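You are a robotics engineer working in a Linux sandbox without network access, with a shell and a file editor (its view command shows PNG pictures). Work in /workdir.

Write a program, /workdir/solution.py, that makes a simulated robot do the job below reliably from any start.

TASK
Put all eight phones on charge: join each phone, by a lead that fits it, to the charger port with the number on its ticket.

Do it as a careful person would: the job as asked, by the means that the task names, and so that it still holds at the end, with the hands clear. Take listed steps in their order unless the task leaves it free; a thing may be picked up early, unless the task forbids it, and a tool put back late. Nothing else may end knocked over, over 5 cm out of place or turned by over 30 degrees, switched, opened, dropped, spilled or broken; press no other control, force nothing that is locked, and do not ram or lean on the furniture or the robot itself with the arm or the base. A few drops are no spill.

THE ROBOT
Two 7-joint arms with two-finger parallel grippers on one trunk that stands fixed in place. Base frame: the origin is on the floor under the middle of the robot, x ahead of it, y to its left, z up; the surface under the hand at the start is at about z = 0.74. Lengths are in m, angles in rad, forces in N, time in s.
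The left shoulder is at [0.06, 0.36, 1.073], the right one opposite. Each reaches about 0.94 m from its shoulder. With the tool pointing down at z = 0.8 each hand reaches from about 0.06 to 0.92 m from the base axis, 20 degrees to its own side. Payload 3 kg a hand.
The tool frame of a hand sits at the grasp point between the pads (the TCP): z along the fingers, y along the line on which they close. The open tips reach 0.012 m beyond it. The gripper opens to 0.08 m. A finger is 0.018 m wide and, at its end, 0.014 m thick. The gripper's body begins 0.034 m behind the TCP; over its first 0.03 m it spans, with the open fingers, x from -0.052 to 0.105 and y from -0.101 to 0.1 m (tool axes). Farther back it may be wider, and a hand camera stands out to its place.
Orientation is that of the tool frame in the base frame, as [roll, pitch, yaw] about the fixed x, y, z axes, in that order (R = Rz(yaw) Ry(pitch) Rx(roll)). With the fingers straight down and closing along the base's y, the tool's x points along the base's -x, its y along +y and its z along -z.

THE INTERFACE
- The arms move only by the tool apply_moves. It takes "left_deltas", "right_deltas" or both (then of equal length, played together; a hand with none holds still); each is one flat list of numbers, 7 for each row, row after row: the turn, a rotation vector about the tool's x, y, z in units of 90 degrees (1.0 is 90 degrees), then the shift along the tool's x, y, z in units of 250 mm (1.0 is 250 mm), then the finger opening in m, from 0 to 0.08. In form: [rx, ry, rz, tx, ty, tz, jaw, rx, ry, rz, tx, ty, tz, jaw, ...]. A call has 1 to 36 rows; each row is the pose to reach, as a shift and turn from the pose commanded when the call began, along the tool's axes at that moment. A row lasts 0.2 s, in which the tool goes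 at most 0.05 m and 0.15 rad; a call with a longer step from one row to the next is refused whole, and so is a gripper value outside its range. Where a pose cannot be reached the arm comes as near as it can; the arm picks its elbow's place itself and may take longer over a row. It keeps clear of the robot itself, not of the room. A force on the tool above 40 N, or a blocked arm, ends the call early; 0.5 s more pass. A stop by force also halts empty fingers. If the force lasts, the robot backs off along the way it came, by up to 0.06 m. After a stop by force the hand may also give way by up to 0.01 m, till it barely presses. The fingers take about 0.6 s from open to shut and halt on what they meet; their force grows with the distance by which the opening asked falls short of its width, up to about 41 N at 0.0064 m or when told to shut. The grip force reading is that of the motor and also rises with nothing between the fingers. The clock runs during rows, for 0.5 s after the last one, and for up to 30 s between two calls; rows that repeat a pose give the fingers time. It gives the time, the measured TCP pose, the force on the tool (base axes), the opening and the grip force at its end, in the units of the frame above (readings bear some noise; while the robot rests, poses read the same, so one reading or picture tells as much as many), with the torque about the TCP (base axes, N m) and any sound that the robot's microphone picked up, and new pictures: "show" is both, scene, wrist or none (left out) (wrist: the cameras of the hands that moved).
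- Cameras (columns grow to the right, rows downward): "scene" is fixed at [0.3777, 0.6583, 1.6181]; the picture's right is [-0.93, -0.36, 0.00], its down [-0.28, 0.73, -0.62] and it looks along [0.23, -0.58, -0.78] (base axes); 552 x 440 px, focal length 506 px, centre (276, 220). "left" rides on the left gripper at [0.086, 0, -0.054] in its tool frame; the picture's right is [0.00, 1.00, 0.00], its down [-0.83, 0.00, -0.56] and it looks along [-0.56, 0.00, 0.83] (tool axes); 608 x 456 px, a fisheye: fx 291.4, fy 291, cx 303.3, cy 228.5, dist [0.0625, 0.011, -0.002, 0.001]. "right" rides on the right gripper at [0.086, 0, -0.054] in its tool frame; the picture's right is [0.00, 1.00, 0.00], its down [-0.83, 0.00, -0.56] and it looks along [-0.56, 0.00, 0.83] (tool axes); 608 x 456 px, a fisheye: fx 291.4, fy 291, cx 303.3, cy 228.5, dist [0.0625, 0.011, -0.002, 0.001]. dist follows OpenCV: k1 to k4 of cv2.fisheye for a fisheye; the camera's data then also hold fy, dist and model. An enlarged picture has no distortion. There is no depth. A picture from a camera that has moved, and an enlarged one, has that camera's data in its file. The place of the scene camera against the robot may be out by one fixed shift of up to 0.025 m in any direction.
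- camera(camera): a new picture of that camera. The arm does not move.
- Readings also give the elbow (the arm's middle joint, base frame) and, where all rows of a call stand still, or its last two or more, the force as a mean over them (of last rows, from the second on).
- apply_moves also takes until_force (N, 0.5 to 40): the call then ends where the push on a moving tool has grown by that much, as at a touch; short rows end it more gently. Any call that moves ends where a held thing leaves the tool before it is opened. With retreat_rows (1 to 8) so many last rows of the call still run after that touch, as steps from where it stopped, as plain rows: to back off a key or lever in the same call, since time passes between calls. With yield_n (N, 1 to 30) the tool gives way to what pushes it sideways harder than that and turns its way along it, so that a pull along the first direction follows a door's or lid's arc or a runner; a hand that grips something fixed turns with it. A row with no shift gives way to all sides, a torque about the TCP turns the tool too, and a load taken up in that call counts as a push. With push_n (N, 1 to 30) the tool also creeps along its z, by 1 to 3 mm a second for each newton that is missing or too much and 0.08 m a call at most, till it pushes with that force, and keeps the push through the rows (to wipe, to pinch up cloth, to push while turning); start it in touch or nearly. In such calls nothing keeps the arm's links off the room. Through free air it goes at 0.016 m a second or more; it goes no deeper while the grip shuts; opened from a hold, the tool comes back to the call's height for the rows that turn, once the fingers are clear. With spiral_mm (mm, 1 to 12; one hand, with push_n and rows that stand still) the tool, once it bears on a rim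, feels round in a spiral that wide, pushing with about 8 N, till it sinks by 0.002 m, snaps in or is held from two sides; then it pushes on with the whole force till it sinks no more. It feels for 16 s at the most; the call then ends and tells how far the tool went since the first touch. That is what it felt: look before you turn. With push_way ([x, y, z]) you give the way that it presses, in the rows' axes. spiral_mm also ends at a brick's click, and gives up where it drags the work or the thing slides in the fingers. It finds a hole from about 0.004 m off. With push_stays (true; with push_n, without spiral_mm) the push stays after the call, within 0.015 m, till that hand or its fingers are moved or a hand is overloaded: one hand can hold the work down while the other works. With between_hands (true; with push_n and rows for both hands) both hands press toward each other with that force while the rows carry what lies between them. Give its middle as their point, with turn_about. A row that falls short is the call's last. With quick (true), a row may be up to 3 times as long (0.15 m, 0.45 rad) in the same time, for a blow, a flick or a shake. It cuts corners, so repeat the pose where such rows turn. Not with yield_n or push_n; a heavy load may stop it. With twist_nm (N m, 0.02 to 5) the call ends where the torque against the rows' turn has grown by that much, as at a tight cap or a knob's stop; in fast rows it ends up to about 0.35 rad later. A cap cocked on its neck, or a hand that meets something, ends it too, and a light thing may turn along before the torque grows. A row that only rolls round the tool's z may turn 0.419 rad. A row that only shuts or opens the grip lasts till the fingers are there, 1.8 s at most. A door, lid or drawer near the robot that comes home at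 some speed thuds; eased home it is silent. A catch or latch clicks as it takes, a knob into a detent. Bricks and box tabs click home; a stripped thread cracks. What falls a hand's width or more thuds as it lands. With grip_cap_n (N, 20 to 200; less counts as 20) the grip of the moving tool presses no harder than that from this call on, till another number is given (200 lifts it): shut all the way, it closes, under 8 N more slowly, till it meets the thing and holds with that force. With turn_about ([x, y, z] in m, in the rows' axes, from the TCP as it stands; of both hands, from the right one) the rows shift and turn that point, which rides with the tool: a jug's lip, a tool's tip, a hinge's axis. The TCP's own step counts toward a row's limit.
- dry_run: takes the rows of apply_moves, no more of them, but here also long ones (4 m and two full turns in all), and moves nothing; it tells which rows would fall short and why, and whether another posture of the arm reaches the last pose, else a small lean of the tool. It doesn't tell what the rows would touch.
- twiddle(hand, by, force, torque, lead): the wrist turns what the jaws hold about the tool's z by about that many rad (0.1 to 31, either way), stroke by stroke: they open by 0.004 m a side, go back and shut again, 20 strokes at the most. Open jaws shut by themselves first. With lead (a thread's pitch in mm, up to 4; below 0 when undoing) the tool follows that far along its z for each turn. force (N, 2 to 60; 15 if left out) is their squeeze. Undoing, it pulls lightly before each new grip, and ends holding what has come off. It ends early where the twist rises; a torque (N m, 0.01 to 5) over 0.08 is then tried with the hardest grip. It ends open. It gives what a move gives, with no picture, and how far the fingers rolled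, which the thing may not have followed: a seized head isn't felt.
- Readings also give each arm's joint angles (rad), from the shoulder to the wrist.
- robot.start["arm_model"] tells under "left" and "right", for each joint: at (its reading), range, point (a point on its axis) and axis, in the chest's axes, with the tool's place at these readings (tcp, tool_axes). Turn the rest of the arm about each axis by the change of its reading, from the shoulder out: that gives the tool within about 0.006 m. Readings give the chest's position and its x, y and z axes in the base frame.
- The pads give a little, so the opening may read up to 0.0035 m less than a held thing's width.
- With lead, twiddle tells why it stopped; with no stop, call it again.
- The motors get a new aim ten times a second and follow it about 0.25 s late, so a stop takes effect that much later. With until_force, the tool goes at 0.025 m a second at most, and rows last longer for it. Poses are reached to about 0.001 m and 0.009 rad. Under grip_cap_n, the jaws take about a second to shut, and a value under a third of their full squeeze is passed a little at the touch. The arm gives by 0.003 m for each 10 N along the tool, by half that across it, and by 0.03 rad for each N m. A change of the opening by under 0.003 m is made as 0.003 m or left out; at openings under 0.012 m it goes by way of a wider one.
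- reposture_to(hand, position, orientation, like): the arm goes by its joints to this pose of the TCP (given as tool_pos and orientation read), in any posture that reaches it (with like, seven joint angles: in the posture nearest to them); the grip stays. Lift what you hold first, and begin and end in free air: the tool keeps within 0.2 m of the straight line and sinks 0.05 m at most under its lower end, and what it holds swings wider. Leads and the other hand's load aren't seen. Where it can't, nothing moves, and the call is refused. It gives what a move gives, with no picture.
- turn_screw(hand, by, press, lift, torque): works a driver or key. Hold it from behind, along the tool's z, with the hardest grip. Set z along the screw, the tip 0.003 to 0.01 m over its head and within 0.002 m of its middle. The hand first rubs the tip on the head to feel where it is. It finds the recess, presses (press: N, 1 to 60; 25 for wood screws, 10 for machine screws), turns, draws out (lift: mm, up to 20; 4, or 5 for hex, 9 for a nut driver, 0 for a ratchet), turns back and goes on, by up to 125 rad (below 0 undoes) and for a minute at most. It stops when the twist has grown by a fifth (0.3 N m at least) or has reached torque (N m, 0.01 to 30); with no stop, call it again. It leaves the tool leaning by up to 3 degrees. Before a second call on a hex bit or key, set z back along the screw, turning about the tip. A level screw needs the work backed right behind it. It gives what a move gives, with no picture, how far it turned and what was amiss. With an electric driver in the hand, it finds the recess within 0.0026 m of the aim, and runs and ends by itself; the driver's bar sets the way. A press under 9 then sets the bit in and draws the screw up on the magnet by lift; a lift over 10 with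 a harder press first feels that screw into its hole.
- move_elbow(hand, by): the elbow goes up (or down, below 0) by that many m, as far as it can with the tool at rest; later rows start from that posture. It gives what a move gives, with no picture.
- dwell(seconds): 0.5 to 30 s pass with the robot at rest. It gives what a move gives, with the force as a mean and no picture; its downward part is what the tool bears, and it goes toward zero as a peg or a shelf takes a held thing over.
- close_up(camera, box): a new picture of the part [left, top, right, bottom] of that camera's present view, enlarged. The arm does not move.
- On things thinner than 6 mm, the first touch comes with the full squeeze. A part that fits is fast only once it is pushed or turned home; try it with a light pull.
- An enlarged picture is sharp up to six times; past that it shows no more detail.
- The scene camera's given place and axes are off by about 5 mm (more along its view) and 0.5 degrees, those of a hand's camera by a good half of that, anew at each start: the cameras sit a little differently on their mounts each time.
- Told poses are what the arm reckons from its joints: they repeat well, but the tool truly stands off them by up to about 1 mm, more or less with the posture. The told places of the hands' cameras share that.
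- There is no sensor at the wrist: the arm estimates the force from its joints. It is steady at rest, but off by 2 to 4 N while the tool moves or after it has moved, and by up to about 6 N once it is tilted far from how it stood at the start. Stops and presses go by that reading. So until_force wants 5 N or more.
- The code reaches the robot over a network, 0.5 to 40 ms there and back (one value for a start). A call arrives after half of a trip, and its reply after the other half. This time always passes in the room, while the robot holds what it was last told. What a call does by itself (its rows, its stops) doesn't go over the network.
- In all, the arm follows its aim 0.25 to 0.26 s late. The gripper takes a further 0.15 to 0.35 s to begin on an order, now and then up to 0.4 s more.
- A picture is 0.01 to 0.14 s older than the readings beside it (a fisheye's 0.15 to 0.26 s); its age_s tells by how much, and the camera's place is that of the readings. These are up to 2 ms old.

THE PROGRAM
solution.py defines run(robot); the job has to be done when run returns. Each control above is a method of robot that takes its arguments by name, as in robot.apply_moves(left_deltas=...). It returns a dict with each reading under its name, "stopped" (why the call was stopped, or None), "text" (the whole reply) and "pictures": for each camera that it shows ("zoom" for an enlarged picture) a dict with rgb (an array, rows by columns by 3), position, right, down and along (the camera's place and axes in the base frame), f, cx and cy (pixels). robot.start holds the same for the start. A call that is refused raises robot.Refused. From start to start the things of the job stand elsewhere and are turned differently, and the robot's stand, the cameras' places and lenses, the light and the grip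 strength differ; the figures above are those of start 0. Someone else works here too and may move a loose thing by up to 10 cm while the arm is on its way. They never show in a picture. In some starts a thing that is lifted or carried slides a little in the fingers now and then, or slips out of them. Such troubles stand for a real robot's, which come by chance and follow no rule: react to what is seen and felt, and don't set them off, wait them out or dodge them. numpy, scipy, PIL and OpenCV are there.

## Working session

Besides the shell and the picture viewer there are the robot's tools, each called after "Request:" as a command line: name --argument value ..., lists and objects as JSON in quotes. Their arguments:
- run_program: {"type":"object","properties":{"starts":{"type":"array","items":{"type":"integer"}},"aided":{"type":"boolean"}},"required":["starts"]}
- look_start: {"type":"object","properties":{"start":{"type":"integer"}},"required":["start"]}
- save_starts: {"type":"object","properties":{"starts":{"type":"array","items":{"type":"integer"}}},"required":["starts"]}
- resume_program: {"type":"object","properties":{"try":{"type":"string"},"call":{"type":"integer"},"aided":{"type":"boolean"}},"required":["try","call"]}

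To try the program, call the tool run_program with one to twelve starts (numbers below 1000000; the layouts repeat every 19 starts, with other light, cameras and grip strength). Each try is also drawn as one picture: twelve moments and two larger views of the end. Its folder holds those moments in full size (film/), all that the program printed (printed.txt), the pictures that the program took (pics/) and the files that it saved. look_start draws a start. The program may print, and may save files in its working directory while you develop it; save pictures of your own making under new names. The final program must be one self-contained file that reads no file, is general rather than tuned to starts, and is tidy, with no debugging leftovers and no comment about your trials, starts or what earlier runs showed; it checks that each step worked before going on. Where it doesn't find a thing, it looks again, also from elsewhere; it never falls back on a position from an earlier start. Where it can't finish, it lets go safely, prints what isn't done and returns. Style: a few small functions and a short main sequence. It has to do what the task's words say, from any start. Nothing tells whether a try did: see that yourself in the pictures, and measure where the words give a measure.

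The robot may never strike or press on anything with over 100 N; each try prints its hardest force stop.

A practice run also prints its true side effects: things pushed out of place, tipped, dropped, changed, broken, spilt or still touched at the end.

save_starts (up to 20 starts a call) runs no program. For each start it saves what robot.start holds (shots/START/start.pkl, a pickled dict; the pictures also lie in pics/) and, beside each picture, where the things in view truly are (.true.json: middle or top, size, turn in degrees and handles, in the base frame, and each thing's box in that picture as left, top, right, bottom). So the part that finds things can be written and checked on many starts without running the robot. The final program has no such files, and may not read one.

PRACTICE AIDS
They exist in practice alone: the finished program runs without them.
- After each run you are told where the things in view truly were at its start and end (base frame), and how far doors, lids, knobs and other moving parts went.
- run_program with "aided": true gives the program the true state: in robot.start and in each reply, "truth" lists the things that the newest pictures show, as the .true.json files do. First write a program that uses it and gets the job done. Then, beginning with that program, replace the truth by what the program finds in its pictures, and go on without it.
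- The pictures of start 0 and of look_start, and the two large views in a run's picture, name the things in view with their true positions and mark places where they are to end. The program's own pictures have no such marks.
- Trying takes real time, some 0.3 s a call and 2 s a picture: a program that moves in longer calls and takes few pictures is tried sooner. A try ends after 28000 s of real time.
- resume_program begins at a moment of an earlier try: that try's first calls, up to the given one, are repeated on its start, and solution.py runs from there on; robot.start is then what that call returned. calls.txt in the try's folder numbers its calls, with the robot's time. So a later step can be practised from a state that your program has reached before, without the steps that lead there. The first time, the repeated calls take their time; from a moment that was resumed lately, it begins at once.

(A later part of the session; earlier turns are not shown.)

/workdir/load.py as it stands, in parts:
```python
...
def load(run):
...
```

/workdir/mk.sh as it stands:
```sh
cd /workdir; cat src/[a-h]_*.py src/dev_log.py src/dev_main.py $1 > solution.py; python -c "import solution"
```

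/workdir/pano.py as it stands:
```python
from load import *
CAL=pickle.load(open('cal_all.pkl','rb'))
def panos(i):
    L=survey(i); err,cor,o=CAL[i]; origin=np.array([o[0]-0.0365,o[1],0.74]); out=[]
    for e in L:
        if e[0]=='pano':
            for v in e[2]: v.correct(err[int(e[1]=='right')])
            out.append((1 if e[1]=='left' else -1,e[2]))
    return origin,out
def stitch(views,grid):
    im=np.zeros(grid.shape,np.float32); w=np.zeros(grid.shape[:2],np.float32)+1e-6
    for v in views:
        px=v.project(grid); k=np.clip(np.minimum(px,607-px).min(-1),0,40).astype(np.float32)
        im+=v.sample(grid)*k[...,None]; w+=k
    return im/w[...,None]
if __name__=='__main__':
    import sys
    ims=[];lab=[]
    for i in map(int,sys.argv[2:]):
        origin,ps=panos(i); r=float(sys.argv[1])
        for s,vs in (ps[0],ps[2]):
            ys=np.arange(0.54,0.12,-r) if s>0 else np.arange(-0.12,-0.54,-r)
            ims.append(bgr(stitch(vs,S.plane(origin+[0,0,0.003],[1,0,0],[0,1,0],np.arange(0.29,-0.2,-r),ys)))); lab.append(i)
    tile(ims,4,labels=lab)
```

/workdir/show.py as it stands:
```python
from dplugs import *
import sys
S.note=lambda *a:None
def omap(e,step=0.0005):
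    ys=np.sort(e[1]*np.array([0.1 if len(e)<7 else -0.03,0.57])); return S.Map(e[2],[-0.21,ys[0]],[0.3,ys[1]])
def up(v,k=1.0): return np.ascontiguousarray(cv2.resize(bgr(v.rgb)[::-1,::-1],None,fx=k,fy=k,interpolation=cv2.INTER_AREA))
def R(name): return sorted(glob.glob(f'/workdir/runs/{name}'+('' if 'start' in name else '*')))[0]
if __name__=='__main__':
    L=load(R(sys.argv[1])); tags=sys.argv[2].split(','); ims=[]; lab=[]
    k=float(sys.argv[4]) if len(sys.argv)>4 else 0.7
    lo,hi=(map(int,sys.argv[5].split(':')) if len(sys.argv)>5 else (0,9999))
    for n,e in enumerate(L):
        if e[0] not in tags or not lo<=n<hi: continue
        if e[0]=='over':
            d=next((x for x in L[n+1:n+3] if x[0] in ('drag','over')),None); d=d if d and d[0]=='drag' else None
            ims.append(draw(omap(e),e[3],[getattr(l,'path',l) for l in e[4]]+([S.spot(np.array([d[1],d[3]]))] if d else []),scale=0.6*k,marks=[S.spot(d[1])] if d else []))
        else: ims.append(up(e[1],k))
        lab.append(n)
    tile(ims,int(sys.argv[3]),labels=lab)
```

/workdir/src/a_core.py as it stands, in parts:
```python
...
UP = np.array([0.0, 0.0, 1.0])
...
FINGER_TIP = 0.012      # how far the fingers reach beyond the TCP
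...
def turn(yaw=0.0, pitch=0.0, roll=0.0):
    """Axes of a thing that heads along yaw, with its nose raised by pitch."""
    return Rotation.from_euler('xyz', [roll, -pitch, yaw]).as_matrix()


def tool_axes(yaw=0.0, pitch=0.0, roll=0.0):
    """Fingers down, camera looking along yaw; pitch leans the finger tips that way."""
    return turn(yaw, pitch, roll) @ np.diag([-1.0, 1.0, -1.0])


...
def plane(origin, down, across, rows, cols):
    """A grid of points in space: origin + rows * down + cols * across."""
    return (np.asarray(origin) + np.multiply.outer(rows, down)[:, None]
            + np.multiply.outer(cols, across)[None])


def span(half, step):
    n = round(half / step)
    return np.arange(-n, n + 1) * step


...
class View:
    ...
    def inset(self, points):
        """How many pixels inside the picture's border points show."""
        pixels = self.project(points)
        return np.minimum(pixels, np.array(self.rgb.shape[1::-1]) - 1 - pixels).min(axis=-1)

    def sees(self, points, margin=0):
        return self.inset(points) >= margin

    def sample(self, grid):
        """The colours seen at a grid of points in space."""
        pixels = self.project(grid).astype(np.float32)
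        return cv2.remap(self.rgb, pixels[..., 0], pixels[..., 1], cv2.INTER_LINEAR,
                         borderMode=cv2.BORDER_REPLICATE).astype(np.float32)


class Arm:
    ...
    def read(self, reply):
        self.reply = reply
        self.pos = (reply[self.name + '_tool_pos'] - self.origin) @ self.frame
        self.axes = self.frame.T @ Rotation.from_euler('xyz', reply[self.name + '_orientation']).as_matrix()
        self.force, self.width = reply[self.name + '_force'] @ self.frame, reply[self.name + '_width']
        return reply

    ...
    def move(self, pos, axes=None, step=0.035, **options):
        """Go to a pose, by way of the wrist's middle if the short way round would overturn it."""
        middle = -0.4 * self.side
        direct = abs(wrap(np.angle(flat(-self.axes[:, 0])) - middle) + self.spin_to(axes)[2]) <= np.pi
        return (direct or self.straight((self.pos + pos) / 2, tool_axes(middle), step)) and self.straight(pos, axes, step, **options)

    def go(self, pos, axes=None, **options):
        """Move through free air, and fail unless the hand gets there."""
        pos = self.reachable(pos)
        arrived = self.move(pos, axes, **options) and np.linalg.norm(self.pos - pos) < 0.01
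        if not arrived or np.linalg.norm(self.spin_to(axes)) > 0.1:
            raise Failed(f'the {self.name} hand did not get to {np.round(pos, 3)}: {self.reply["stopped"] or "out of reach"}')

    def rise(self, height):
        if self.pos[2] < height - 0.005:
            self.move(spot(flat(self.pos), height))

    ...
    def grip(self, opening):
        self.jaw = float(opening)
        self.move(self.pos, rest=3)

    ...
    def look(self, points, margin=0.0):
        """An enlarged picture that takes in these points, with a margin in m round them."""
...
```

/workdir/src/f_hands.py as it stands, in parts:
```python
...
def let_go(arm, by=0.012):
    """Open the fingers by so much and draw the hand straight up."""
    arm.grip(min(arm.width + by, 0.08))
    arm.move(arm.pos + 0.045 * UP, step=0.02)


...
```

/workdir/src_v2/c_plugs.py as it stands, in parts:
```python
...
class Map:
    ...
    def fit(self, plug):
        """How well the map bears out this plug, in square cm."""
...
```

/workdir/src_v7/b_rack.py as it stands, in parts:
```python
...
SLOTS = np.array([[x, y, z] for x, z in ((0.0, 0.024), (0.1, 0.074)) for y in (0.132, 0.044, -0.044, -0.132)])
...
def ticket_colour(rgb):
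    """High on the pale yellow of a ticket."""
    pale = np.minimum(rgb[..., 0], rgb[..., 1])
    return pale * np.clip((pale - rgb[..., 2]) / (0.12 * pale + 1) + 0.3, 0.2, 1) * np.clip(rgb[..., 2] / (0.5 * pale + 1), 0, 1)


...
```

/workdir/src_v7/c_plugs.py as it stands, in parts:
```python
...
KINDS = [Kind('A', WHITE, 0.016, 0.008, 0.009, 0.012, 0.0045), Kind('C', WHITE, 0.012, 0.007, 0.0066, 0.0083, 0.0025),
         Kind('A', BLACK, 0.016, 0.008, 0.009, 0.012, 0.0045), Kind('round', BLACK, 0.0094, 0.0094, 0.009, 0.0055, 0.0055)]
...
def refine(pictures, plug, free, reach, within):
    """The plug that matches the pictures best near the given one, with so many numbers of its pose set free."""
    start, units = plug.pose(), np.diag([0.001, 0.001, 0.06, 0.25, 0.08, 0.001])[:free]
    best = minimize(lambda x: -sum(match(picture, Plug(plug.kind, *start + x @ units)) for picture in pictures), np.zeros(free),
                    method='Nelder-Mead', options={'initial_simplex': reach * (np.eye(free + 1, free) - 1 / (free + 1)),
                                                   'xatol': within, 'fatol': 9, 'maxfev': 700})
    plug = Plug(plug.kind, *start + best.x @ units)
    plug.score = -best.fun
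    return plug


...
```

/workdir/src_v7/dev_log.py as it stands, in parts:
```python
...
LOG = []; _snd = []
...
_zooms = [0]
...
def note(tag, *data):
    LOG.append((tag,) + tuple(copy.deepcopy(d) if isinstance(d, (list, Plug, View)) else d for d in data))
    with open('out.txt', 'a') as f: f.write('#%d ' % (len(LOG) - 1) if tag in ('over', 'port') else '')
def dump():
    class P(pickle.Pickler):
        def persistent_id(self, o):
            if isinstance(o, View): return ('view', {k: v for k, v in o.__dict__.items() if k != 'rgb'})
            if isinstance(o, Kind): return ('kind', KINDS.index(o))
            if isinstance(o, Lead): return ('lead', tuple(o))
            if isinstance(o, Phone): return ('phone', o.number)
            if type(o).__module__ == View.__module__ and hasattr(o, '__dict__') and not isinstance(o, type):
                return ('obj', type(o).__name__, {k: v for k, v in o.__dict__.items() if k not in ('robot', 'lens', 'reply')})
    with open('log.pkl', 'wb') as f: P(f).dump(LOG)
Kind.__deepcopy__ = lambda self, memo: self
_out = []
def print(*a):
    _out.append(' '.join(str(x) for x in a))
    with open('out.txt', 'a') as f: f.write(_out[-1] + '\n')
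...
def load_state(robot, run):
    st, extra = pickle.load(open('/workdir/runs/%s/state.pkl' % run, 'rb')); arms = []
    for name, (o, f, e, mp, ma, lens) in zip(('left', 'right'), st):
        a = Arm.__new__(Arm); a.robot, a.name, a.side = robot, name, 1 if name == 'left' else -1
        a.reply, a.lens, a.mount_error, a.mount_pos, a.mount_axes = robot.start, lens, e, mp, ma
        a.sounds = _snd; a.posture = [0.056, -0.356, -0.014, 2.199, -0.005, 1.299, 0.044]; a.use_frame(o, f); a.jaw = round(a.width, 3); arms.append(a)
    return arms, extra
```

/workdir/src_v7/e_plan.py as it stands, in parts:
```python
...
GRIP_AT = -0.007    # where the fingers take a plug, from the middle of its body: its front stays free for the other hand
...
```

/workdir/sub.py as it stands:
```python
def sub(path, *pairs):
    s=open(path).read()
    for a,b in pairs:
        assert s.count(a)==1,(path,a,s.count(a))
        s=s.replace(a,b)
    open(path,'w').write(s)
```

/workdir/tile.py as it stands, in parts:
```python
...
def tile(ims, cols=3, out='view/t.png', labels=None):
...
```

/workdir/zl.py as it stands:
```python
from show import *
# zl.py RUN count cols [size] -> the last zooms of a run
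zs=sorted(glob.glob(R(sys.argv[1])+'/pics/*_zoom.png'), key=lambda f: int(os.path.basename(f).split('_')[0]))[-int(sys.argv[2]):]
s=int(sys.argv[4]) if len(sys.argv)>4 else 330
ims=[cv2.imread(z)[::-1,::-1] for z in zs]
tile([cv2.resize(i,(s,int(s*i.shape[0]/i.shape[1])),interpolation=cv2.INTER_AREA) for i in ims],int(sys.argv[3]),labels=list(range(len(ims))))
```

View /workdir/view/t.png

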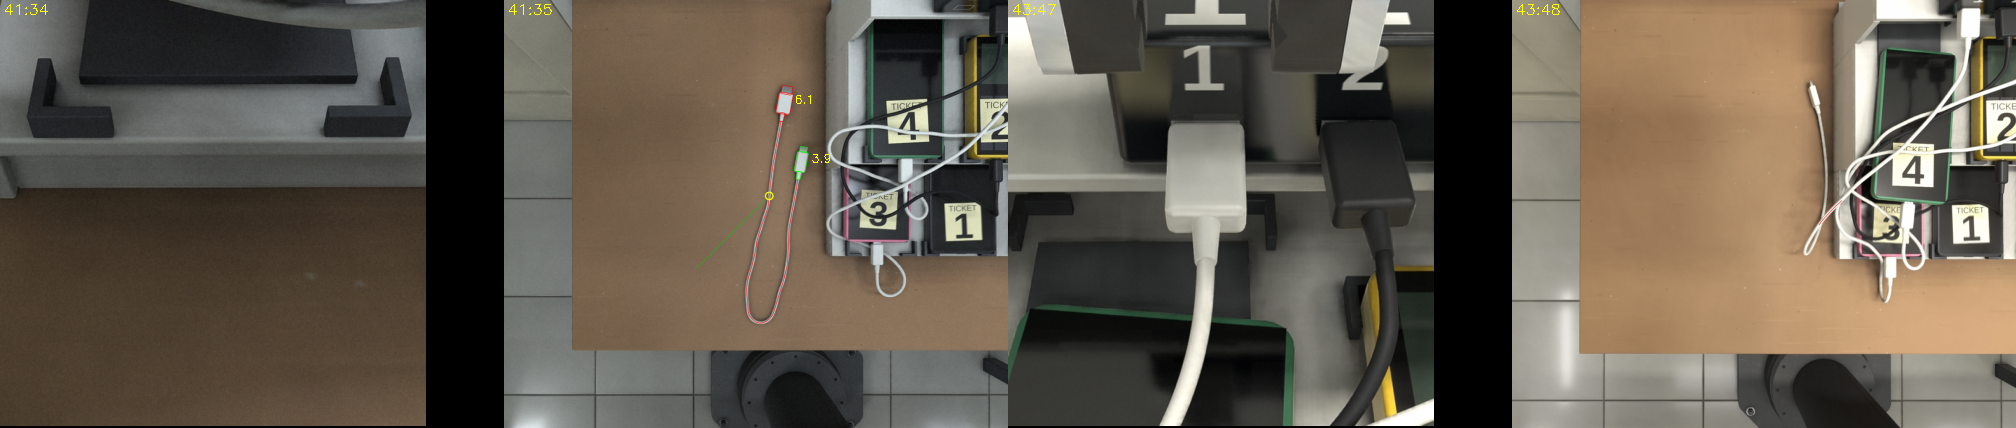

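```bash
cd /workdir && cat > src/x_find.py <<'EOF'

def ticket_face(view, middle, axes=np.eye(3)):
    """How a ticket with this middle and these axes looks from straight above."""
    return ticket_colour(view.sample(plane(middle, axes[:, 0], axes[:, 1], span(0.025, 0.001), span(0.025, 0.001))))


def likeness(views, face, pose):
    return np.mean([np.corrcoef(ticket_face(view, pose[:3], turn(*pose[3:])).ravel(), face.ravel())[0, 1] for view in views])


def find_ticket(views, face, home):
    """The middle and the axes of the ticket that has this face, in pictures from several sides, and how plainly it shows."""
    step, found = 0.002, []
    offsets = span(0.2, step)
    faces = {yaw: cv2.resize(ndimage.rotate(face, np.degrees(yaw), reshape=False, mode='nearest')[1:, 1:], (25, 25), interpolation=cv2.INTER_AREA)
             for yaw in np.arange(-18, 18) * np.pi / 18}
    for z in np.arange(0.01, 0.11, 0.005):
        grid = plane([*home[:2], z], [1, 0, 0], [0, 1, 0], offsets, offsets)
        maps = [cv2.GaussianBlur(ticket_colour(view.sample(grid)) * view.sees(grid), (0, 0), 0.5) for view in views]
        for yaw, turned in faces.items():
            score = sum(cv2.matchTemplate(layer, turned, cv2.TM_CCOEFF_NORMED) for layer in maps)
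            row, col = np.unravel_index(score.argmax(), score.shape)
            found.append((score.max(), [*grid[row + 12, col + 12], yaw, 0, 0]))
    units = np.array([0.002, 0.002, 0.004, 0.08, 0.15, 0.15])
    fits = [minimize(lambda x: -likeness(views, face, start + x * units), np.zeros(6), method='Nelder-Mead',
                     options={'initial_simplex': np.eye(7, 6) - 1 / 7, 'xatol': 0.02, 'fatol': 9}) for _, start in sorted(found)[:-9:-1]]
    best = int(np.argmin([fit.fun for fit in fits]))
    pose = sorted(found)[-1 - best][1] + fits[best].x * units
    return pose, -fits[best].fun
EOF
cat > src/x_exp31.py <<'EOF'

def rack_views(arm):
    arm.jaw = 0.08; arm.rise(0.22); views = []
    for x, y, pitch, roll in ((0.1, 0.2, -0.25, -0.25), (0.1, 0.02, -0.25, 0.25), (-0.02, 0.1, 0.1, 0)):
        arm.go(np.array([x, arm.side * y, 0.27]), tool_axes(0, pitch, arm.side * roll), rest=2)
        views.append(arm.look([[x, arm.side * y, z] for x, z in ((-0.1, 0), (0.2, 0.09)) for y in (-0.03, 0.24)]))
        note('g', views[-1])
    return views

def run(robot):
    arms, numbers = load_state(robot, '053_start43'); arm = arms[0]
    try:
        rack_views(arm)
    finally: dump()
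EOF
sh mk.sh "src/x_find.py src/x_exp31.py"; cat dplugs.py | head -30
```

```text
from pano import *
import time
def mask_fingers(m):
    m.odds[:,(m.grid[...,0]>0.19)&(abs(m.grid[...,1])>0.41)]=-0.3
    return m
def old_map(i,k,step=0.0005):
    o,ps=panos(i); s,vs=ps[k]
    for v in vs: v.pos=v.pos-o
    return mask_fingers(S.Map(vs,[-0.2,0.12 if s>0 else -0.54],[0.3,0.54 if s>0 else -0.12]))
def draw(m,plugs=(),paths=(),scale=0.5,marks=()):
    im=bgr(m.rgb)
    for p in plugs:
        for sh,c in p.parts():
            cv2.polylines(im,[cv2.convexHull(np.int32(m.cells(c)[:,::-1]*16))],True,{'A':(0,0,255),'C':(0,255,0),'round':(255,255,0)}[p.kind.name],max(1,int(0.8/scale)),cv2.LINE_AA,4)
    for k,q in enumerate(paths):
        cv2.polylines(im,[np.int32((q[:,:2]-m.low)[:,::-1]/m.step*16)],False,[(0,0,255),(0,200,0),(255,0,0),(255,0,255),(0,255,255),(255,255,0)][k%6],max(1,int(0.8/scale)),cv2.LINE_AA,4)
    for q in marks: cv2.circle(im,tuple(int(a) for a in (np.array(q[:2])-m.low)[::-1]/m.step),int(4/scale),(0,255,255),max(1,int(1/scale)))
    im=np.ascontiguousarray(cv2.resize(im,None,fx=scale,fy=scale,interpolation=cv2.INTER_AREA)[::-1,::-1])
    for p in plugs:
        r,c=m.cells(p.pos)*scale; cv2.putText(im,'%.1f'%getattr(p,'score',0),(int(im.shape[1]-c+10),int(im.shape[0]-r)),0,0.4,(0,255,255),1)
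    return im
if __name__=='__main__':
    import sys
    ims=[]
    for i in map(int,sys.argv[1:]):
        for k in (0,2):
            t=time.time(); m=old_map(i,k); ps=m.plugs(); print(i,k,len(ps),round(time.time()-t,1),' '.join(p.kind.name[0]+'%.1f'%p.score for p in ps)); ims.append(draw(m,ps))
    tile(ims,4)
```

Request:
resume_program --try "053_start43" --call 330

```text
start 43: the program ran to its end; ended at 490 s after 6 calls; force stops 0; side effects: none; picture: runs/060_start43/film.png
truly, at the start (base frame, m): short white lead middle [0.539, 0.265, 0.743]; white usb a plug middle [0.672, 0.254, 0.744], turned -69.0 degrees; white usb c plug middle [0.622, 0.2, 0.743], turned -69.0 degrees; short white lead middle [0.513, -0.237, 0.752]; white usb a plug middle [0.666, -0.276, 0.744], turned -110.0 degrees; white usb c plug middle [0.593, -0.283, 0.743], turned -110.0 degrees; short black lead middle [0.531, 0.423, 0.742]; black usb a plug middle [0.69, 0.42, 0.744], turned -96.0 degrees; black round plug middle [0.623, 0.395, 0.745], turned -96.0 degrees; short white lead middle [0.475, -0.328, 0.742]; white usb a plug middle [0.635, -0.329, 0.744], turned -95.0 degrees; white usb c plug middle [0.566, -0.355, 0.743], turned -95.0 degrees; short white lead middle [0.373, 0.389, 0.742]; white usb a plug middle [0.526, 0.344, 0.744], turned -112.0 degrees; white usb c plug middle [0.453, 0.338, 0.743], turned -112.0 degrees; short black lead middle [0.349, -0.202, 0.741]
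truly, at the end (base frame, m): short white lead middle [0.491, 0.118, 0.814]; white usb a plug middle [0.635, 0.023, 0.876], turned -90.0 degrees; white usb c plug middle [0.412, 0.107, 0.769], turned -90.0 degrees; short white lead middle [0.513, -0.237, 0.752]; white usb a plug middle [0.666, -0.276, 0.744], turned -110.0 degrees; white usb c plug middle [0.593, -0.283, 0.743], turned -110.0 degrees; short black lead middle [0.508, 0.094, 0.817]; black usb a plug middle [0.635, 0.054, 0.876], turned -87.0 degrees; black round plug middle [0.513, 0.019, 0.822], turned -90.0 degrees; short white lead middle [0.475, -0.328, 0.742]; white usb a plug middle [0.635, -0.329, 0.744], turned -95.0 degrees; white usb c plug middle [0.566, -0.355, 0.743], turned -95.0 degrees; short white lead middle [0.509, 0.09, 0.83]; white usb a plug middle [0.635, -0.01, 0.876], turned -88.0 degrees; white usb c plug middle [0.469, 0.115, 0.825], turned -95.0 degrees; short black lead middle [0.349, -0.202, 0.741]
```

```bash
cd /workdir && cat > dfind.py <<'EOF'
from show import *
import time
L0=load(R('053_start43')); L=load(R(sys.argv[1]))
vs=[e[1] for e in L if e[0]=='g'][:3]
old=[e for e in L0 if e[0]=='over'][0][2]
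ims=[up(v,0.8) for v in vs]
for slot,th in ((4,0.0105),(5,0.0155),(0,0.0105),(1,0.0105)):
    home=S.SLOTS[slot]+[0.0365,0,th]
    v=max(old,key=lambda v:v.inset(home)); face=S.ticket_face(v,home)
    t=time.time(); pose,sc=S.find_ticket(vs,face,home)
    print(slot,'home %.2f'%S.likeness(vs,face,np.r_[home,0,0,0]),((pose[:3]-home)*1e3).round(1),pose[3:].round(2),round(sc,2),round(time.time()-t,1))
    ims.append(cv2.resize(cv2.cvtColor(np.uint8(np.hstack([face]+[S.ticket_face(v,pose[:3],S.turn(*pose[3:])) for v in vs]))[::-1,::-1],cv2.COLOR_GRAY2BGR),None,fx=2,fy=2))
tile(ims,4)
EOF
python dfind.py 060
```

```text
Traceback (most recent call last):
  File "/workdir/dfind.py", line 9, in <module>
    v=max(old,key=lambda v:v.inset(home)); face=S.ticket_face(v,home)
                                                ^^^^^^^^^^^^^
AttributeError: module 'S' has no attribute 'ticket_face'
```

View /workdir/view/t.png

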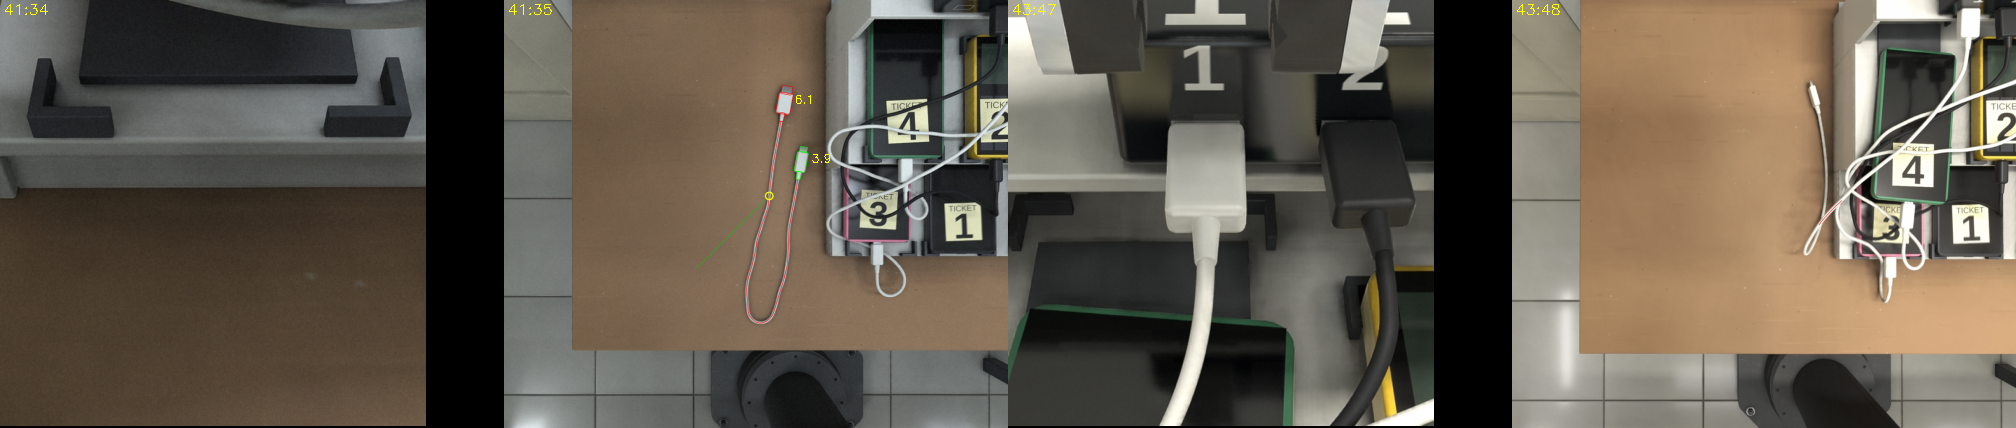

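```bash
cd /workdir && mv src/x_find.py src/b_ticket.py && python dfind.py 060
```

```text
4 home -0.04 [164.6  93.3 -50.4] [ 0.56 -0.41  1.35] 0.15 2.1
5 home 0.03 [ -77.2 -121.8   19.6] [-0.34 -0.85  0.13] 0.3 2.2
0 home 0.05 [-159.7 -128.4  -20.8] [-1.91  0.71  0.25] 0.25 2.3
1 home -0.02 [ 147.4 -167.5   65.1] [ 0.48 -0.12  0.24] 0.18 2.2
```

View /workdir/view/t.png

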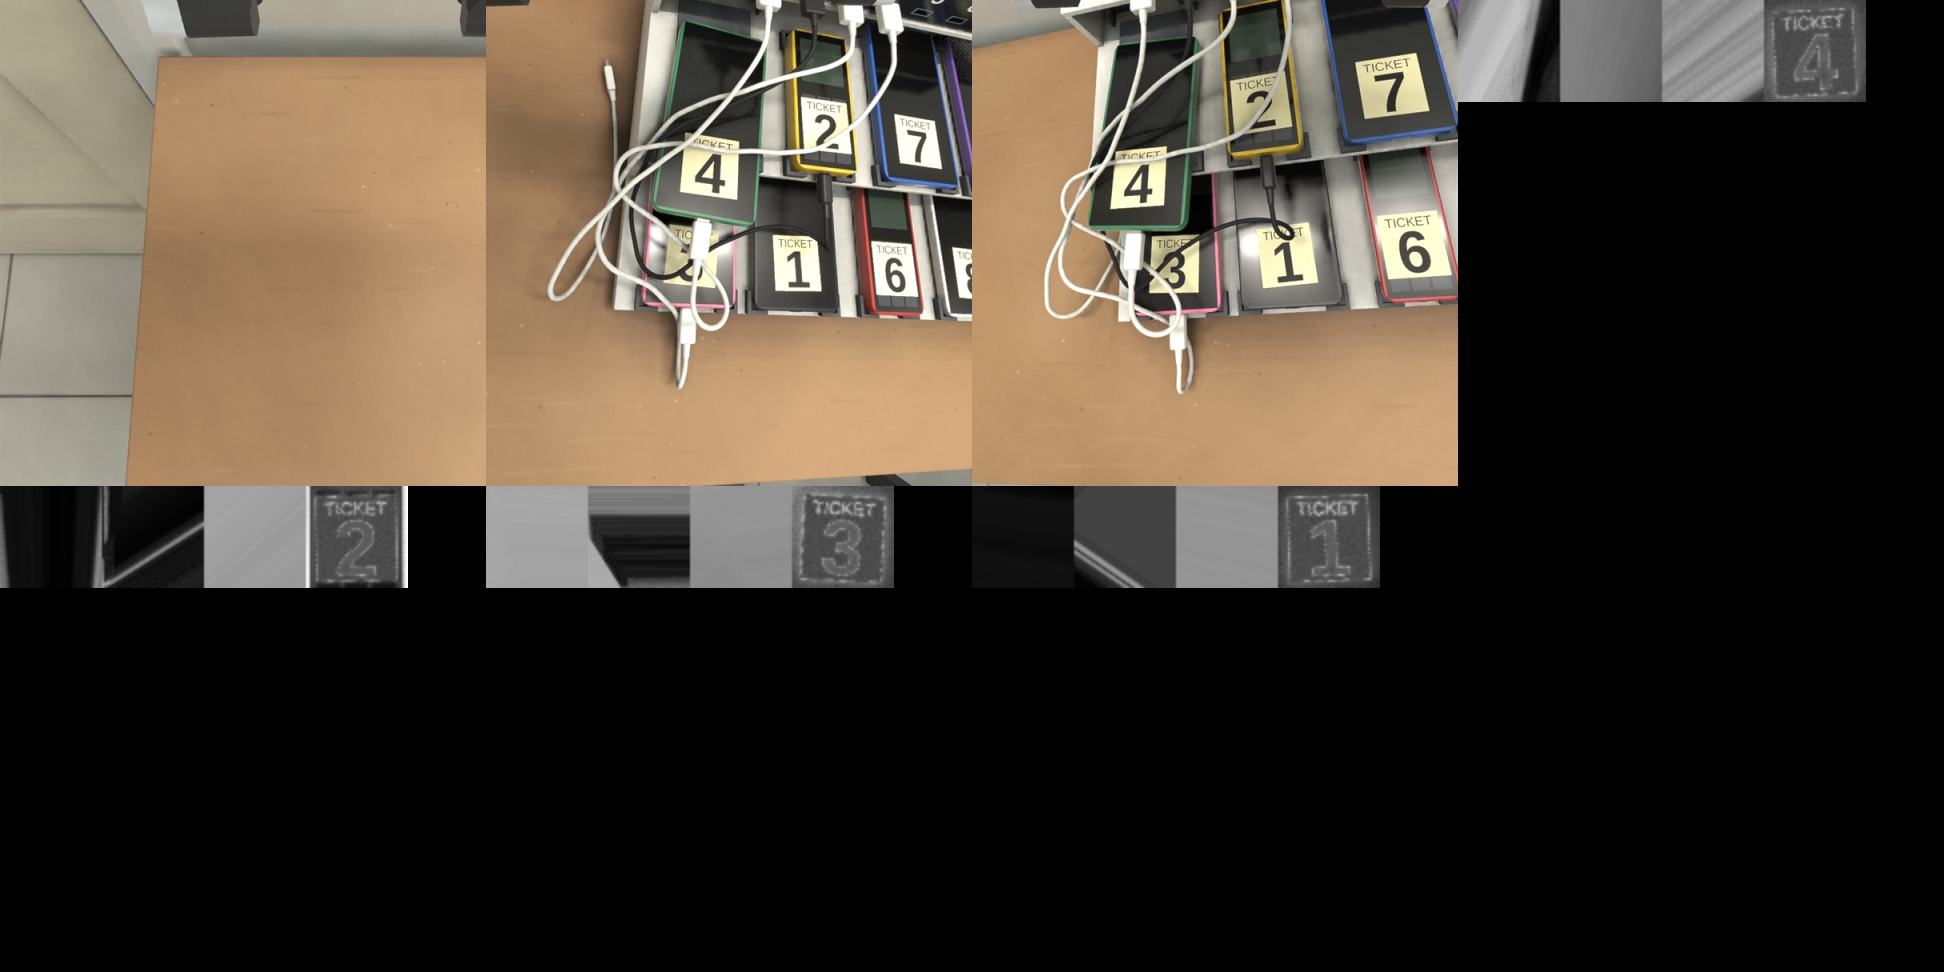

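```bash
cd /workdir && grep -n "def load" -A14 pano.py dplugs.py *.py 2>/dev/null | head -24; ls runs/060_start43/pics
```

```text
load.py:14:def load(run):
load.py-15-    run = glob.glob(run)[0] if not os.path.isdir(run) else run
load.py-16-    zs = sorted(glob.glob(run + '/pics/*_zoom.png'), key=lambda f: int(os.path.basename(f).split('_')[0]))
load.py-17-    class U(pickle.Unpickler):
load.py-18-        def persistent_load(self, pid):
load.py-19-            if pid[0] == 'view':
load.py-20-                v = LazyView(); v.__dict__.update(pid[1]); v.path = zs[v.index] if v.index < len(zs) else None; return v
load.py-21-            if pid[0] == 'lead': return S.Lead(*pid[1])
load.py-22-            if pid[0] == 'phone': return pid[1]
load.py-23-            if pid[0] == 'kind': return S.KINDS[pid[1]%4]
load.py-24-            o = object.__new__(getattr(S, pid[1])); o.__dict__.update(pid[2])
load.py-25-            if pid[1]=='Plug' and 'roll' not in o.__dict__: o.roll=o.pitch=0.
load.py-26-            return o
load.py-27-    return U(open(run + '/log.pkl', 'rb')).load()
load.py-28-def bgr(a): return np.ascontiguousarray(np.clip(a, 0, 255).astype(np.uint8)[..., ::-1])
--
solution.py:1512:def load_state(robot, run):
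solution.py-1513-    st, extra = pickle.load(open('/workdir/runs/%s/state.pkl' % run, 'rb')); arms = []
solution.py-1514-    for name, (o, f, e, mp, ma, lens) in zip(('left', 'right'), st):
solution.py-1515-        a = Arm.__new__(Arm); a.robot, a.name, a.side = robot, name, 1 if name == 'left' else -1
solution.py-1516-        a.reply, a.lens, a.mount_error, a.mount_pos, a.mount_axes = robot.start, lens, e, mp, ma
solution.py-1517-        a.sounds = _snd; a.posture = [0.056, -0.356, -0.014, 2.199, -0.005, 1.299, 0.044]; a.use_frame(o, f); a.jaw = round(a.width, 3); arms.append(a)
solution.py-1518-    return arms, extra
solution.py-1519-def rackview(arm):
375_zoom.json
375_zoom.png
377_zoom.json
377_zoom.png
379_zoom.json
379_zoom.png
381_zoom.json
381_zoom.png
```

```bash
cd /workdir && cat > e2.py <<'EOF'
from sub import sub
sub('load.py',('''    class U(''','''    if zs and int(os.path.basename(zs[0]).split('_')[0]) > 12 and os.path.exists(run + '/calls.txt') and RESUMED_SKIP(run, zs): zs = zs[1:]
    class U('''),('def load(run):','''def RESUMED_SKIP(run, zs):
    return os.path.exists(run + '/nzoom.txt') and len(zs) > int(open(run + '/nzoom.txt').read())
def load(run):'''))
sub('src/dev_log.py',("    with open('log.pkl', 'wb') as f: P(f).dump(LOG)\n","    with open('log.pkl', 'wb') as f: P(f).dump(LOG)\n    open('nzoom.txt', 'w').write(str(_zooms[0]))\n"))
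sub('src/b_ticket.py',
("    return ticket_colour(view.sample(plane(middle, axes[:, 0], axes[:, 1], span(0.025, 0.001), span(0.025, 0.001))))\n",
 "    return view.sample(plane(middle, axes[:, 0], axes[:, 1], span(0.025, 0.001), span(0.025, 0.001)))[..., 1]\n"),
("ticket_colour(view.sample(grid)) * view.sees(grid)","view.sample(grid)[..., 1] * view.sees(grid)"))
EOF
python e2.py; echo 3 > runs/060_start43/nzoom.txt; sed -i 's/ims=\[up(v,0.8) for v in vs\]/ims=[]/; s/tile(ims,4)/tile(ims,2)/' dfind.py; python dfind.py 060
```

```text
4 home -0.08 [-40.8   3.2   3.3] [-0.1  -0.03 -0.01] 0.85 2.0
5 home 0.77 [ 0.7  0.1 -0.3] [ 0.01  0.03 -0.  ] 0.8 2.1
0 home 0.53 [ 101.4 -177.1   48.4] [ 0.03  0.01 -0.01] 0.72 1.9
1 home 0.83 [ 0.5 -0.6 -1.4] [-0.01 -0.01 -0.01] 0.85 2.0
```

View /workdir/view/t.png

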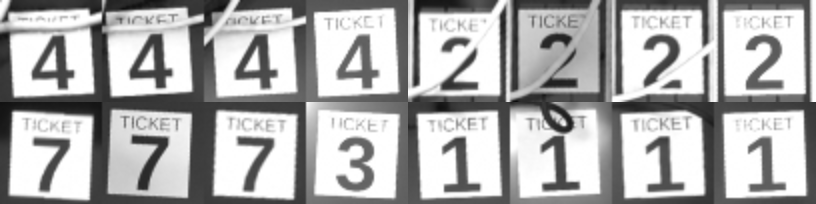

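```bash
cd /workdir && cat > src/x_exp32.py <<'EOF'

def run(robot):
    arms, numbers = load_state(robot, '053_start43'); arm = arms[0]
    def shot(tag, pic=True):
        print(tag, round(arm.reply['time'], 2), arm.pos, arm.force.round(1), arm.width, arm.sounds, arm.reply['stopped'])
        if pic: note('g', arm.look(arm.pos + [0.03, 0, -0.008], 0.05))
    try:
        kind = KINDS[1]; yaw = -0.09; mid = np.array([0.0445, 0.140, 0.085])
        axes = tool_axes(yaw); hold = np.array([GRIP_AT, 0, FINGER_TIP - kind.height / 2])
        pos = mid - axes @ hold
        arm.jaw = 0.022
        arm.go(pos + 0.1 * UP, axes); arm.go(pos + 0.016 * UP, axes, rest=2); shot('over')
        arm.move(pos, axes, until_force=8, rest=1); shot('down', False)
        arm.grip(0); shot('grip')
        home = np.array([0.088, 0.132, 0.0793]) - tool_axes() @ hold
        arm.move(np.r_[pos[0], home[1], pos[2]], tool_axes(), until_force=8, step=0.003, rest=1); shot('lined')
        arm.move(np.r_[home[0] - 0.004, home[1], pos[2]], tool_axes(), until_force=8, step=0.003, rest=1); shot('back')
        arm.move(home + [0.0, 0, 0], tool_axes(), until_force=8, step=0.001, rest=1); shot('lower')
        for f in (9, 24):
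            arm.move(arm.pos + [0.012, 0, 0], until_force=f, step=0.001); shot('push %d' % f)
        arm.move(arm.pos + [min(arm.force[0], 0) / 2600, 0, 0]); shot('ease', False)
        let_go(arm, 0.004); shot('end')
    finally: dump()
EOF
sh mk.sh "src/x_exp32.py"
```

```text
(no output)
```

Request:
resume_program --try "053_start43" --call 330

```text
start 43: the program ran to its end; ended at 505 s after 20 calls; force stops 0; side effects: none; picture: runs/061_start43/film.png
truly, at the start (base frame, m): short white lead middle [0.539, 0.265, 0.743]; white usb a plug middle [0.672, 0.254, 0.744], turned -69.0 degrees; white usb c plug middle [0.622, 0.2, 0.743], turned -69.0 degrees; short white lead middle [0.513, -0.237, 0.752]; white usb a plug middle [0.666, -0.276, 0.744], turned -110.0 degrees; white usb c plug middle [0.593, -0.283, 0.743], turned -110.0 degrees; short black lead middle [0.531, 0.423, 0.742]; black usb a plug middle [0.69, 0.42, 0.744], turned -96.0 degrees; black round plug middle [0.623, 0.395, 0.745], turned -96.0 degrees; short white lead middle [0.475, -0.328, 0.742]; white usb a plug middle [0.635, -0.329, 0.744], turned -95.0 degrees; white usb c plug middle [0.566, -0.355, 0.743], turned -95.0 degrees; short white lead middle [0.373, 0.389, 0.742]; white usb a plug middle [0.526, 0.344, 0.744], turned -112.0 degrees; white usb c plug middle [0.453, 0.338, 0.743], turned -112.0 degrees; short black lead middle [0.349, -0.202, 0.741]
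truly, at the end (base frame, m): short white lead middle [0.493, 0.119, 0.813]; white usb a plug middle [0.635, 0.023, 0.876], turned -90.0 degrees; white usb c plug middle [0.412, 0.107, 0.769], turned -90.0 degrees; short white lead middle [0.513, -0.237, 0.752]; white usb a plug middle [0.666, -0.276, 0.744], turned -110.0 degrees; white usb c plug middle [0.593, -0.283, 0.743], turned -110.0 degrees; short black lead middle [0.509, 0.095, 0.817]; black usb a plug middle [0.635, 0.054, 0.876], turned -88.0 degrees; black round plug middle [0.513, 0.019, 0.822], turned -90.0 degrees; short white lead middle [0.475, -0.328, 0.742]; white usb a plug middle [0.635, -0.329, 0.744], turned -95.0 degrees; white usb c plug middle [0.566, -0.355, 0.743], turned -95.0 degrees; short white lead middle [0.521, 0.088, 0.829]; white usb a plug middle [0.635, -0.01, 0.876], turned -88.0 degrees; white usb c plug middle [0.498, 0.107, 0.823], turned -90.0 degrees; short black lead middle [0.349, -0.202, 0.741]
```

```bash
cd /workdir && cat runs/061*/out.txt | cut -c1-200; python zl.py 061 8 4
```

```text
over 488.0 [0.037  0.1412 0.1092] [-1.2 -0.8 -0.6] 0.0221 [] None
down 489.4 [0.0384 0.1409 0.0943] [-0.1 -1.3 -0.7] 0.0221 [] None
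grip 491.1 [0.0384 0.1409 0.0944] [ 0.  -1.4 -0.6] 0.0106 [] None
lined 492.5 [0.0367 0.1316 0.0928] [-1.7 -1.5  1.3] 0.0106 [] None
back 495.6 [0.0669 0.1327 0.0929] [-1.   0.3 -0.4] 0.0106 [] stopped in row 13 (left hand): the force on the tool changed by as much as was asked; the commanded pose now lies on the row's line, as far
lower 497.1 [0.0669 0.1325 0.0928] [-0.7  0.5  0. ] 0.0106 [] stopped in row 5 (left hand): the force on the tool changed by as much as was asked; the commanded pose now lies on the row's line, as far
push 9 498.6 [0.0669 0.1325 0.0929] [-0.6  0.5  0. ] 0.0106 [] stopped in row 4 (left hand): the force on the tool changed by as much as was asked; the commanded pose now lies on the row's line, as fa
push 24 501.3 [0.0681 0.1324 0.0931] [-3.6  0.5  1.4] 0.0106 [] stopped in row 11 (left hand): the force on the tool changed by as much as was asked; the commanded pose now lies on the row's line, as 
ease 502.0 [0.068  0.1324 0.0929] [-0.1 -0.2  0.3] 0.0106 [] None
end 504.5 [0.067  0.1328 0.1382] [-0.4 -0.6  0.4] 0.0149 [] None
```

View /workdir/view/t.png

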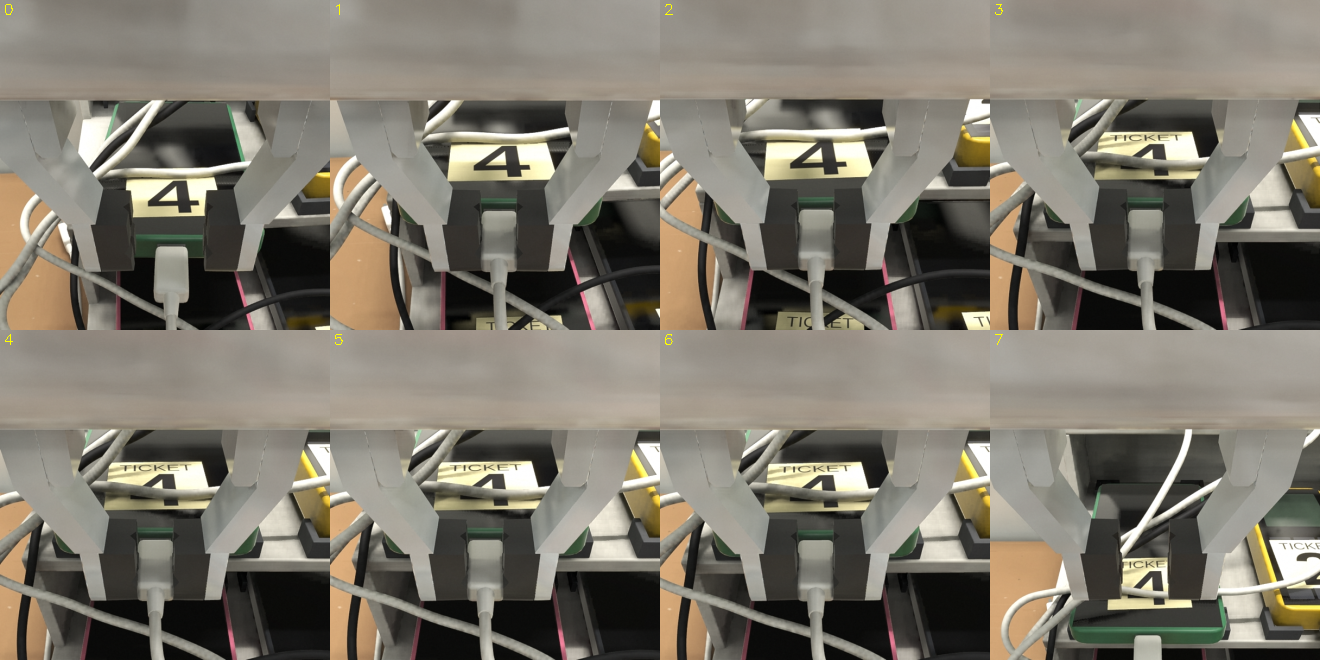

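```bash
cd /workdir && cat > src/x_exp33.py <<'EOF'

def run(robot):
    arms, numbers = load_state(robot, '053_start43'); arm = arms[0]
    def shot(tag, pic=True):
        print(tag, round(arm.reply['time'], 2), arm.pos, arm.force.round(1), arm.width, arm.sounds, bool(arm.reply['stopped']))
        if pic: note('g', arm.look(arm.pos + [0.03, 0, -0.008], 0.05))
    try:
        kind = KINDS[1]; yaw = -0.09; mid = np.array([0.0445, 0.140, 0.085])
        axes = tool_axes(yaw); hold = np.array([GRIP_AT, 0, FINGER_TIP - kind.height / 2])
        pos = mid - axes @ hold
        arm.jaw = 0.022
        arm.go(pos + [-0.03, 0, 0.1], axes); arm.go(pos + [-0.0, 0.0, 0.06], tool_axes(yaw, -0.55), rest=2); note('g', arm.look(mid + [0.012, 0, 0], 0.02))
        arm.go(pos + 0.016 * UP, axes, rest=2)
        arm.move(pos, axes, until_force=8, rest=1); shot('down', False)
        arm.grip(0); shot('grip', False)
        home = np.array([0.088, 0.132, 0.0793]) - tool_axes() @ hold
        arm.move(np.r_[pos[0], home[1], pos[2]], tool_axes(), until_force=8, step=0.003, rest=1); shot('lined', False)
        for yaw in (0, 0.025, -0.025, 0.05, -0.05):
            arm.move(np.r_[min(arm.pos[0], home[0] - 0.019), home[1], pos[2]], tool_axes(yaw), step=0.003)
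            arm.move(np.r_[home[0] + 0.004, home[1], pos[2]], tool_axes(yaw), until_force=8, step=0.002); shot('yaw %.3f' % yaw, False)
            if arm.pos[0] > home[0] - 0.006: break
        arm.move(np.r_[arm.pos[0], home[1:]], tool_axes(), until_force=8, step=0.001, rest=1); shot('lower')
        for f in (9, 24):
            arm.move(arm.pos + [0.012, 0, 0], until_force=f, step=0.001); shot('push %d' % f, False)
        arm.move(arm.pos + [min(arm.force[0], 0) / 2600, 0, 0]); shot('ease', False)
        let_go(arm, 0.004); shot('end', False)
        arm.go(home + [-0.0, 0.0, 0.06], tool_axes(0, -0.55), rest=2); note('g', arm.look(np.array([0.1, 0.132, 0.0793]), 0.02))
        arm.go(home + [-0.0, -0.088, 0.06], tool_axes(0, -0.55), rest=2); note('g', arm.look(np.array([0.1, 0.044, 0.0793]), 0.02))
        arm.go(home + [-0.1, 0, 0.06], tool_axes(0, -0.55), rest=2); note('g', arm.look(np.array([0.0, 0.132, 0.0293]), 0.02))
    finally: dump()
EOF
sh mk.sh "src/x_exp33.py"
```

```text
(no output)
```

Request:
resume_program --try "053_start43" --call 330

```text
start 43: the program ran to its end; ended at 524 s after 30 calls; force stops 0; side effects: none; picture: runs/062_start43/film.png
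truly, at the start (base frame, m): short white lead middle [0.539, 0.265, 0.743]; white usb a plug middle [0.672, 0.254, 0.744], turned -69.0 degrees; white usb c plug middle [0.622, 0.2, 0.743], turned -69.0 degrees; short white lead middle [0.513, -0.237, 0.752]; white usb a plug middle [0.666, -0.276, 0.744], turned -110.0 degrees; white usb c plug middle [0.593, -0.283, 0.743], turned -110.0 degrees; short black lead middle [0.531, 0.423, 0.742]; black usb a plug middle [0.69, 0.42, 0.744], turned -96.0 degrees; black round plug middle [0.623, 0.395, 0.745], turned -96.0 degrees; short white lead middle [0.475, -0.328, 0.742]; white usb a plug middle [0.635, -0.329, 0.744], turned -95.0 degrees; white usb c plug middle [0.566, -0.355, 0.743], turned -95.0 degrees; short white lead middle [0.373, 0.389, 0.742]; white usb a plug middle [0.526, 0.344, 0.744], turned -112.0 degrees; white usb c plug middle [0.453, 0.338, 0.743], turned -112.0 degrees; short black lead middle [0.349, -0.202, 0.741]
truly, at the end (base frame, m): short white lead middle [0.493, 0.119, 0.812]; white usb a plug middle [0.635, 0.023, 0.876], turned -91.0 degrees; white usb c plug middle [0.412, 0.107, 0.769], turned -90.0 degrees; short white lead middle [0.513, -0.237, 0.752]; white usb a plug middle [0.666, -0.276, 0.744], turned -110.0 degrees; white usb c plug middle [0.593, -0.283, 0.743], turned -110.0 degrees; short black lead middle [0.508, 0.095, 0.816]; black usb a plug middle [0.635, 0.055, 0.876], turned -88.0 degrees; black round plug middle [0.513, 0.019, 0.822], turned -90.0 degrees; short white lead middle [0.475, -0.328, 0.742]; white usb a plug middle [0.635, -0.329, 0.744], turned -95.0 degrees; white usb c plug middle [0.566, -0.355, 0.743], turned -95.0 degrees; short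 white lead middle [0.522, 0.088, 0.829]; white usb a plug middle [0.635, -0.01, 0.876], turned -88.0 degrees; white usb c plug middle [0.499, 0.106, 0.824], turned -91.0 degrees; short black lead middle [0.349, -0.202, 0.741]
```

```bash
cd /workdir && cat runs/062*/out.txt | cut -c1-200; python zl.py 062 5 5
```

```text
down 491.7 [0.0371 0.1407 0.0931] [-0.2 -0.6  0.9] 0.0221 [] False
grip 493.5 [0.0371 0.1408 0.0931] [-0.1 -0.5  0.9] 0.0109 [] False
lined 494.8 [0.0376 0.132  0.0935] [-0.3 -0.1 -0.3] 0.0109 [] False
yaw 0.000 499.5 [0.0663 0.1317 0.0936] [-1.8  0.7 -0.7] 0.0109 [] True
yaw 0.025 502.0 [0.0664 0.1323 0.0931] [-3.1 -1.  -0.9] 0.0109 [] True
yaw -0.025 504.6 [0.0664 0.1318 0.0934] [-0.2 -1.   0.5] 0.0109 [] True
yaw 0.050 507.1 [0.0663 0.132  0.0934] [-1.5 -0.6 -0.5] 0.0109 [] True
yaw -0.050 509.7 [0.0663 0.1322 0.0935] [-0.3 -0.5  0.1] 0.0109 [] True
lower 511.5 [0.066  0.1318 0.0916] [-0.   0.7 -0.2] 0.0109 [] True
push 9 512.9 [0.0661 0.1319 0.0917] [-0.2  1.7  0.3] 0.0109 [] True
push 24 515.8 [0.0676 0.1321 0.0921] [-3.2  2.6  1.2] 0.0109 [] True
ease 516.7 [0.0671 0.1315 0.0918] [0.6 1.5 0.2] 0.0109 [] False
end 519.1 [0.0669 0.1322 0.1361] [-1.1 -1.1  0.1] 0.0149 [] False
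```

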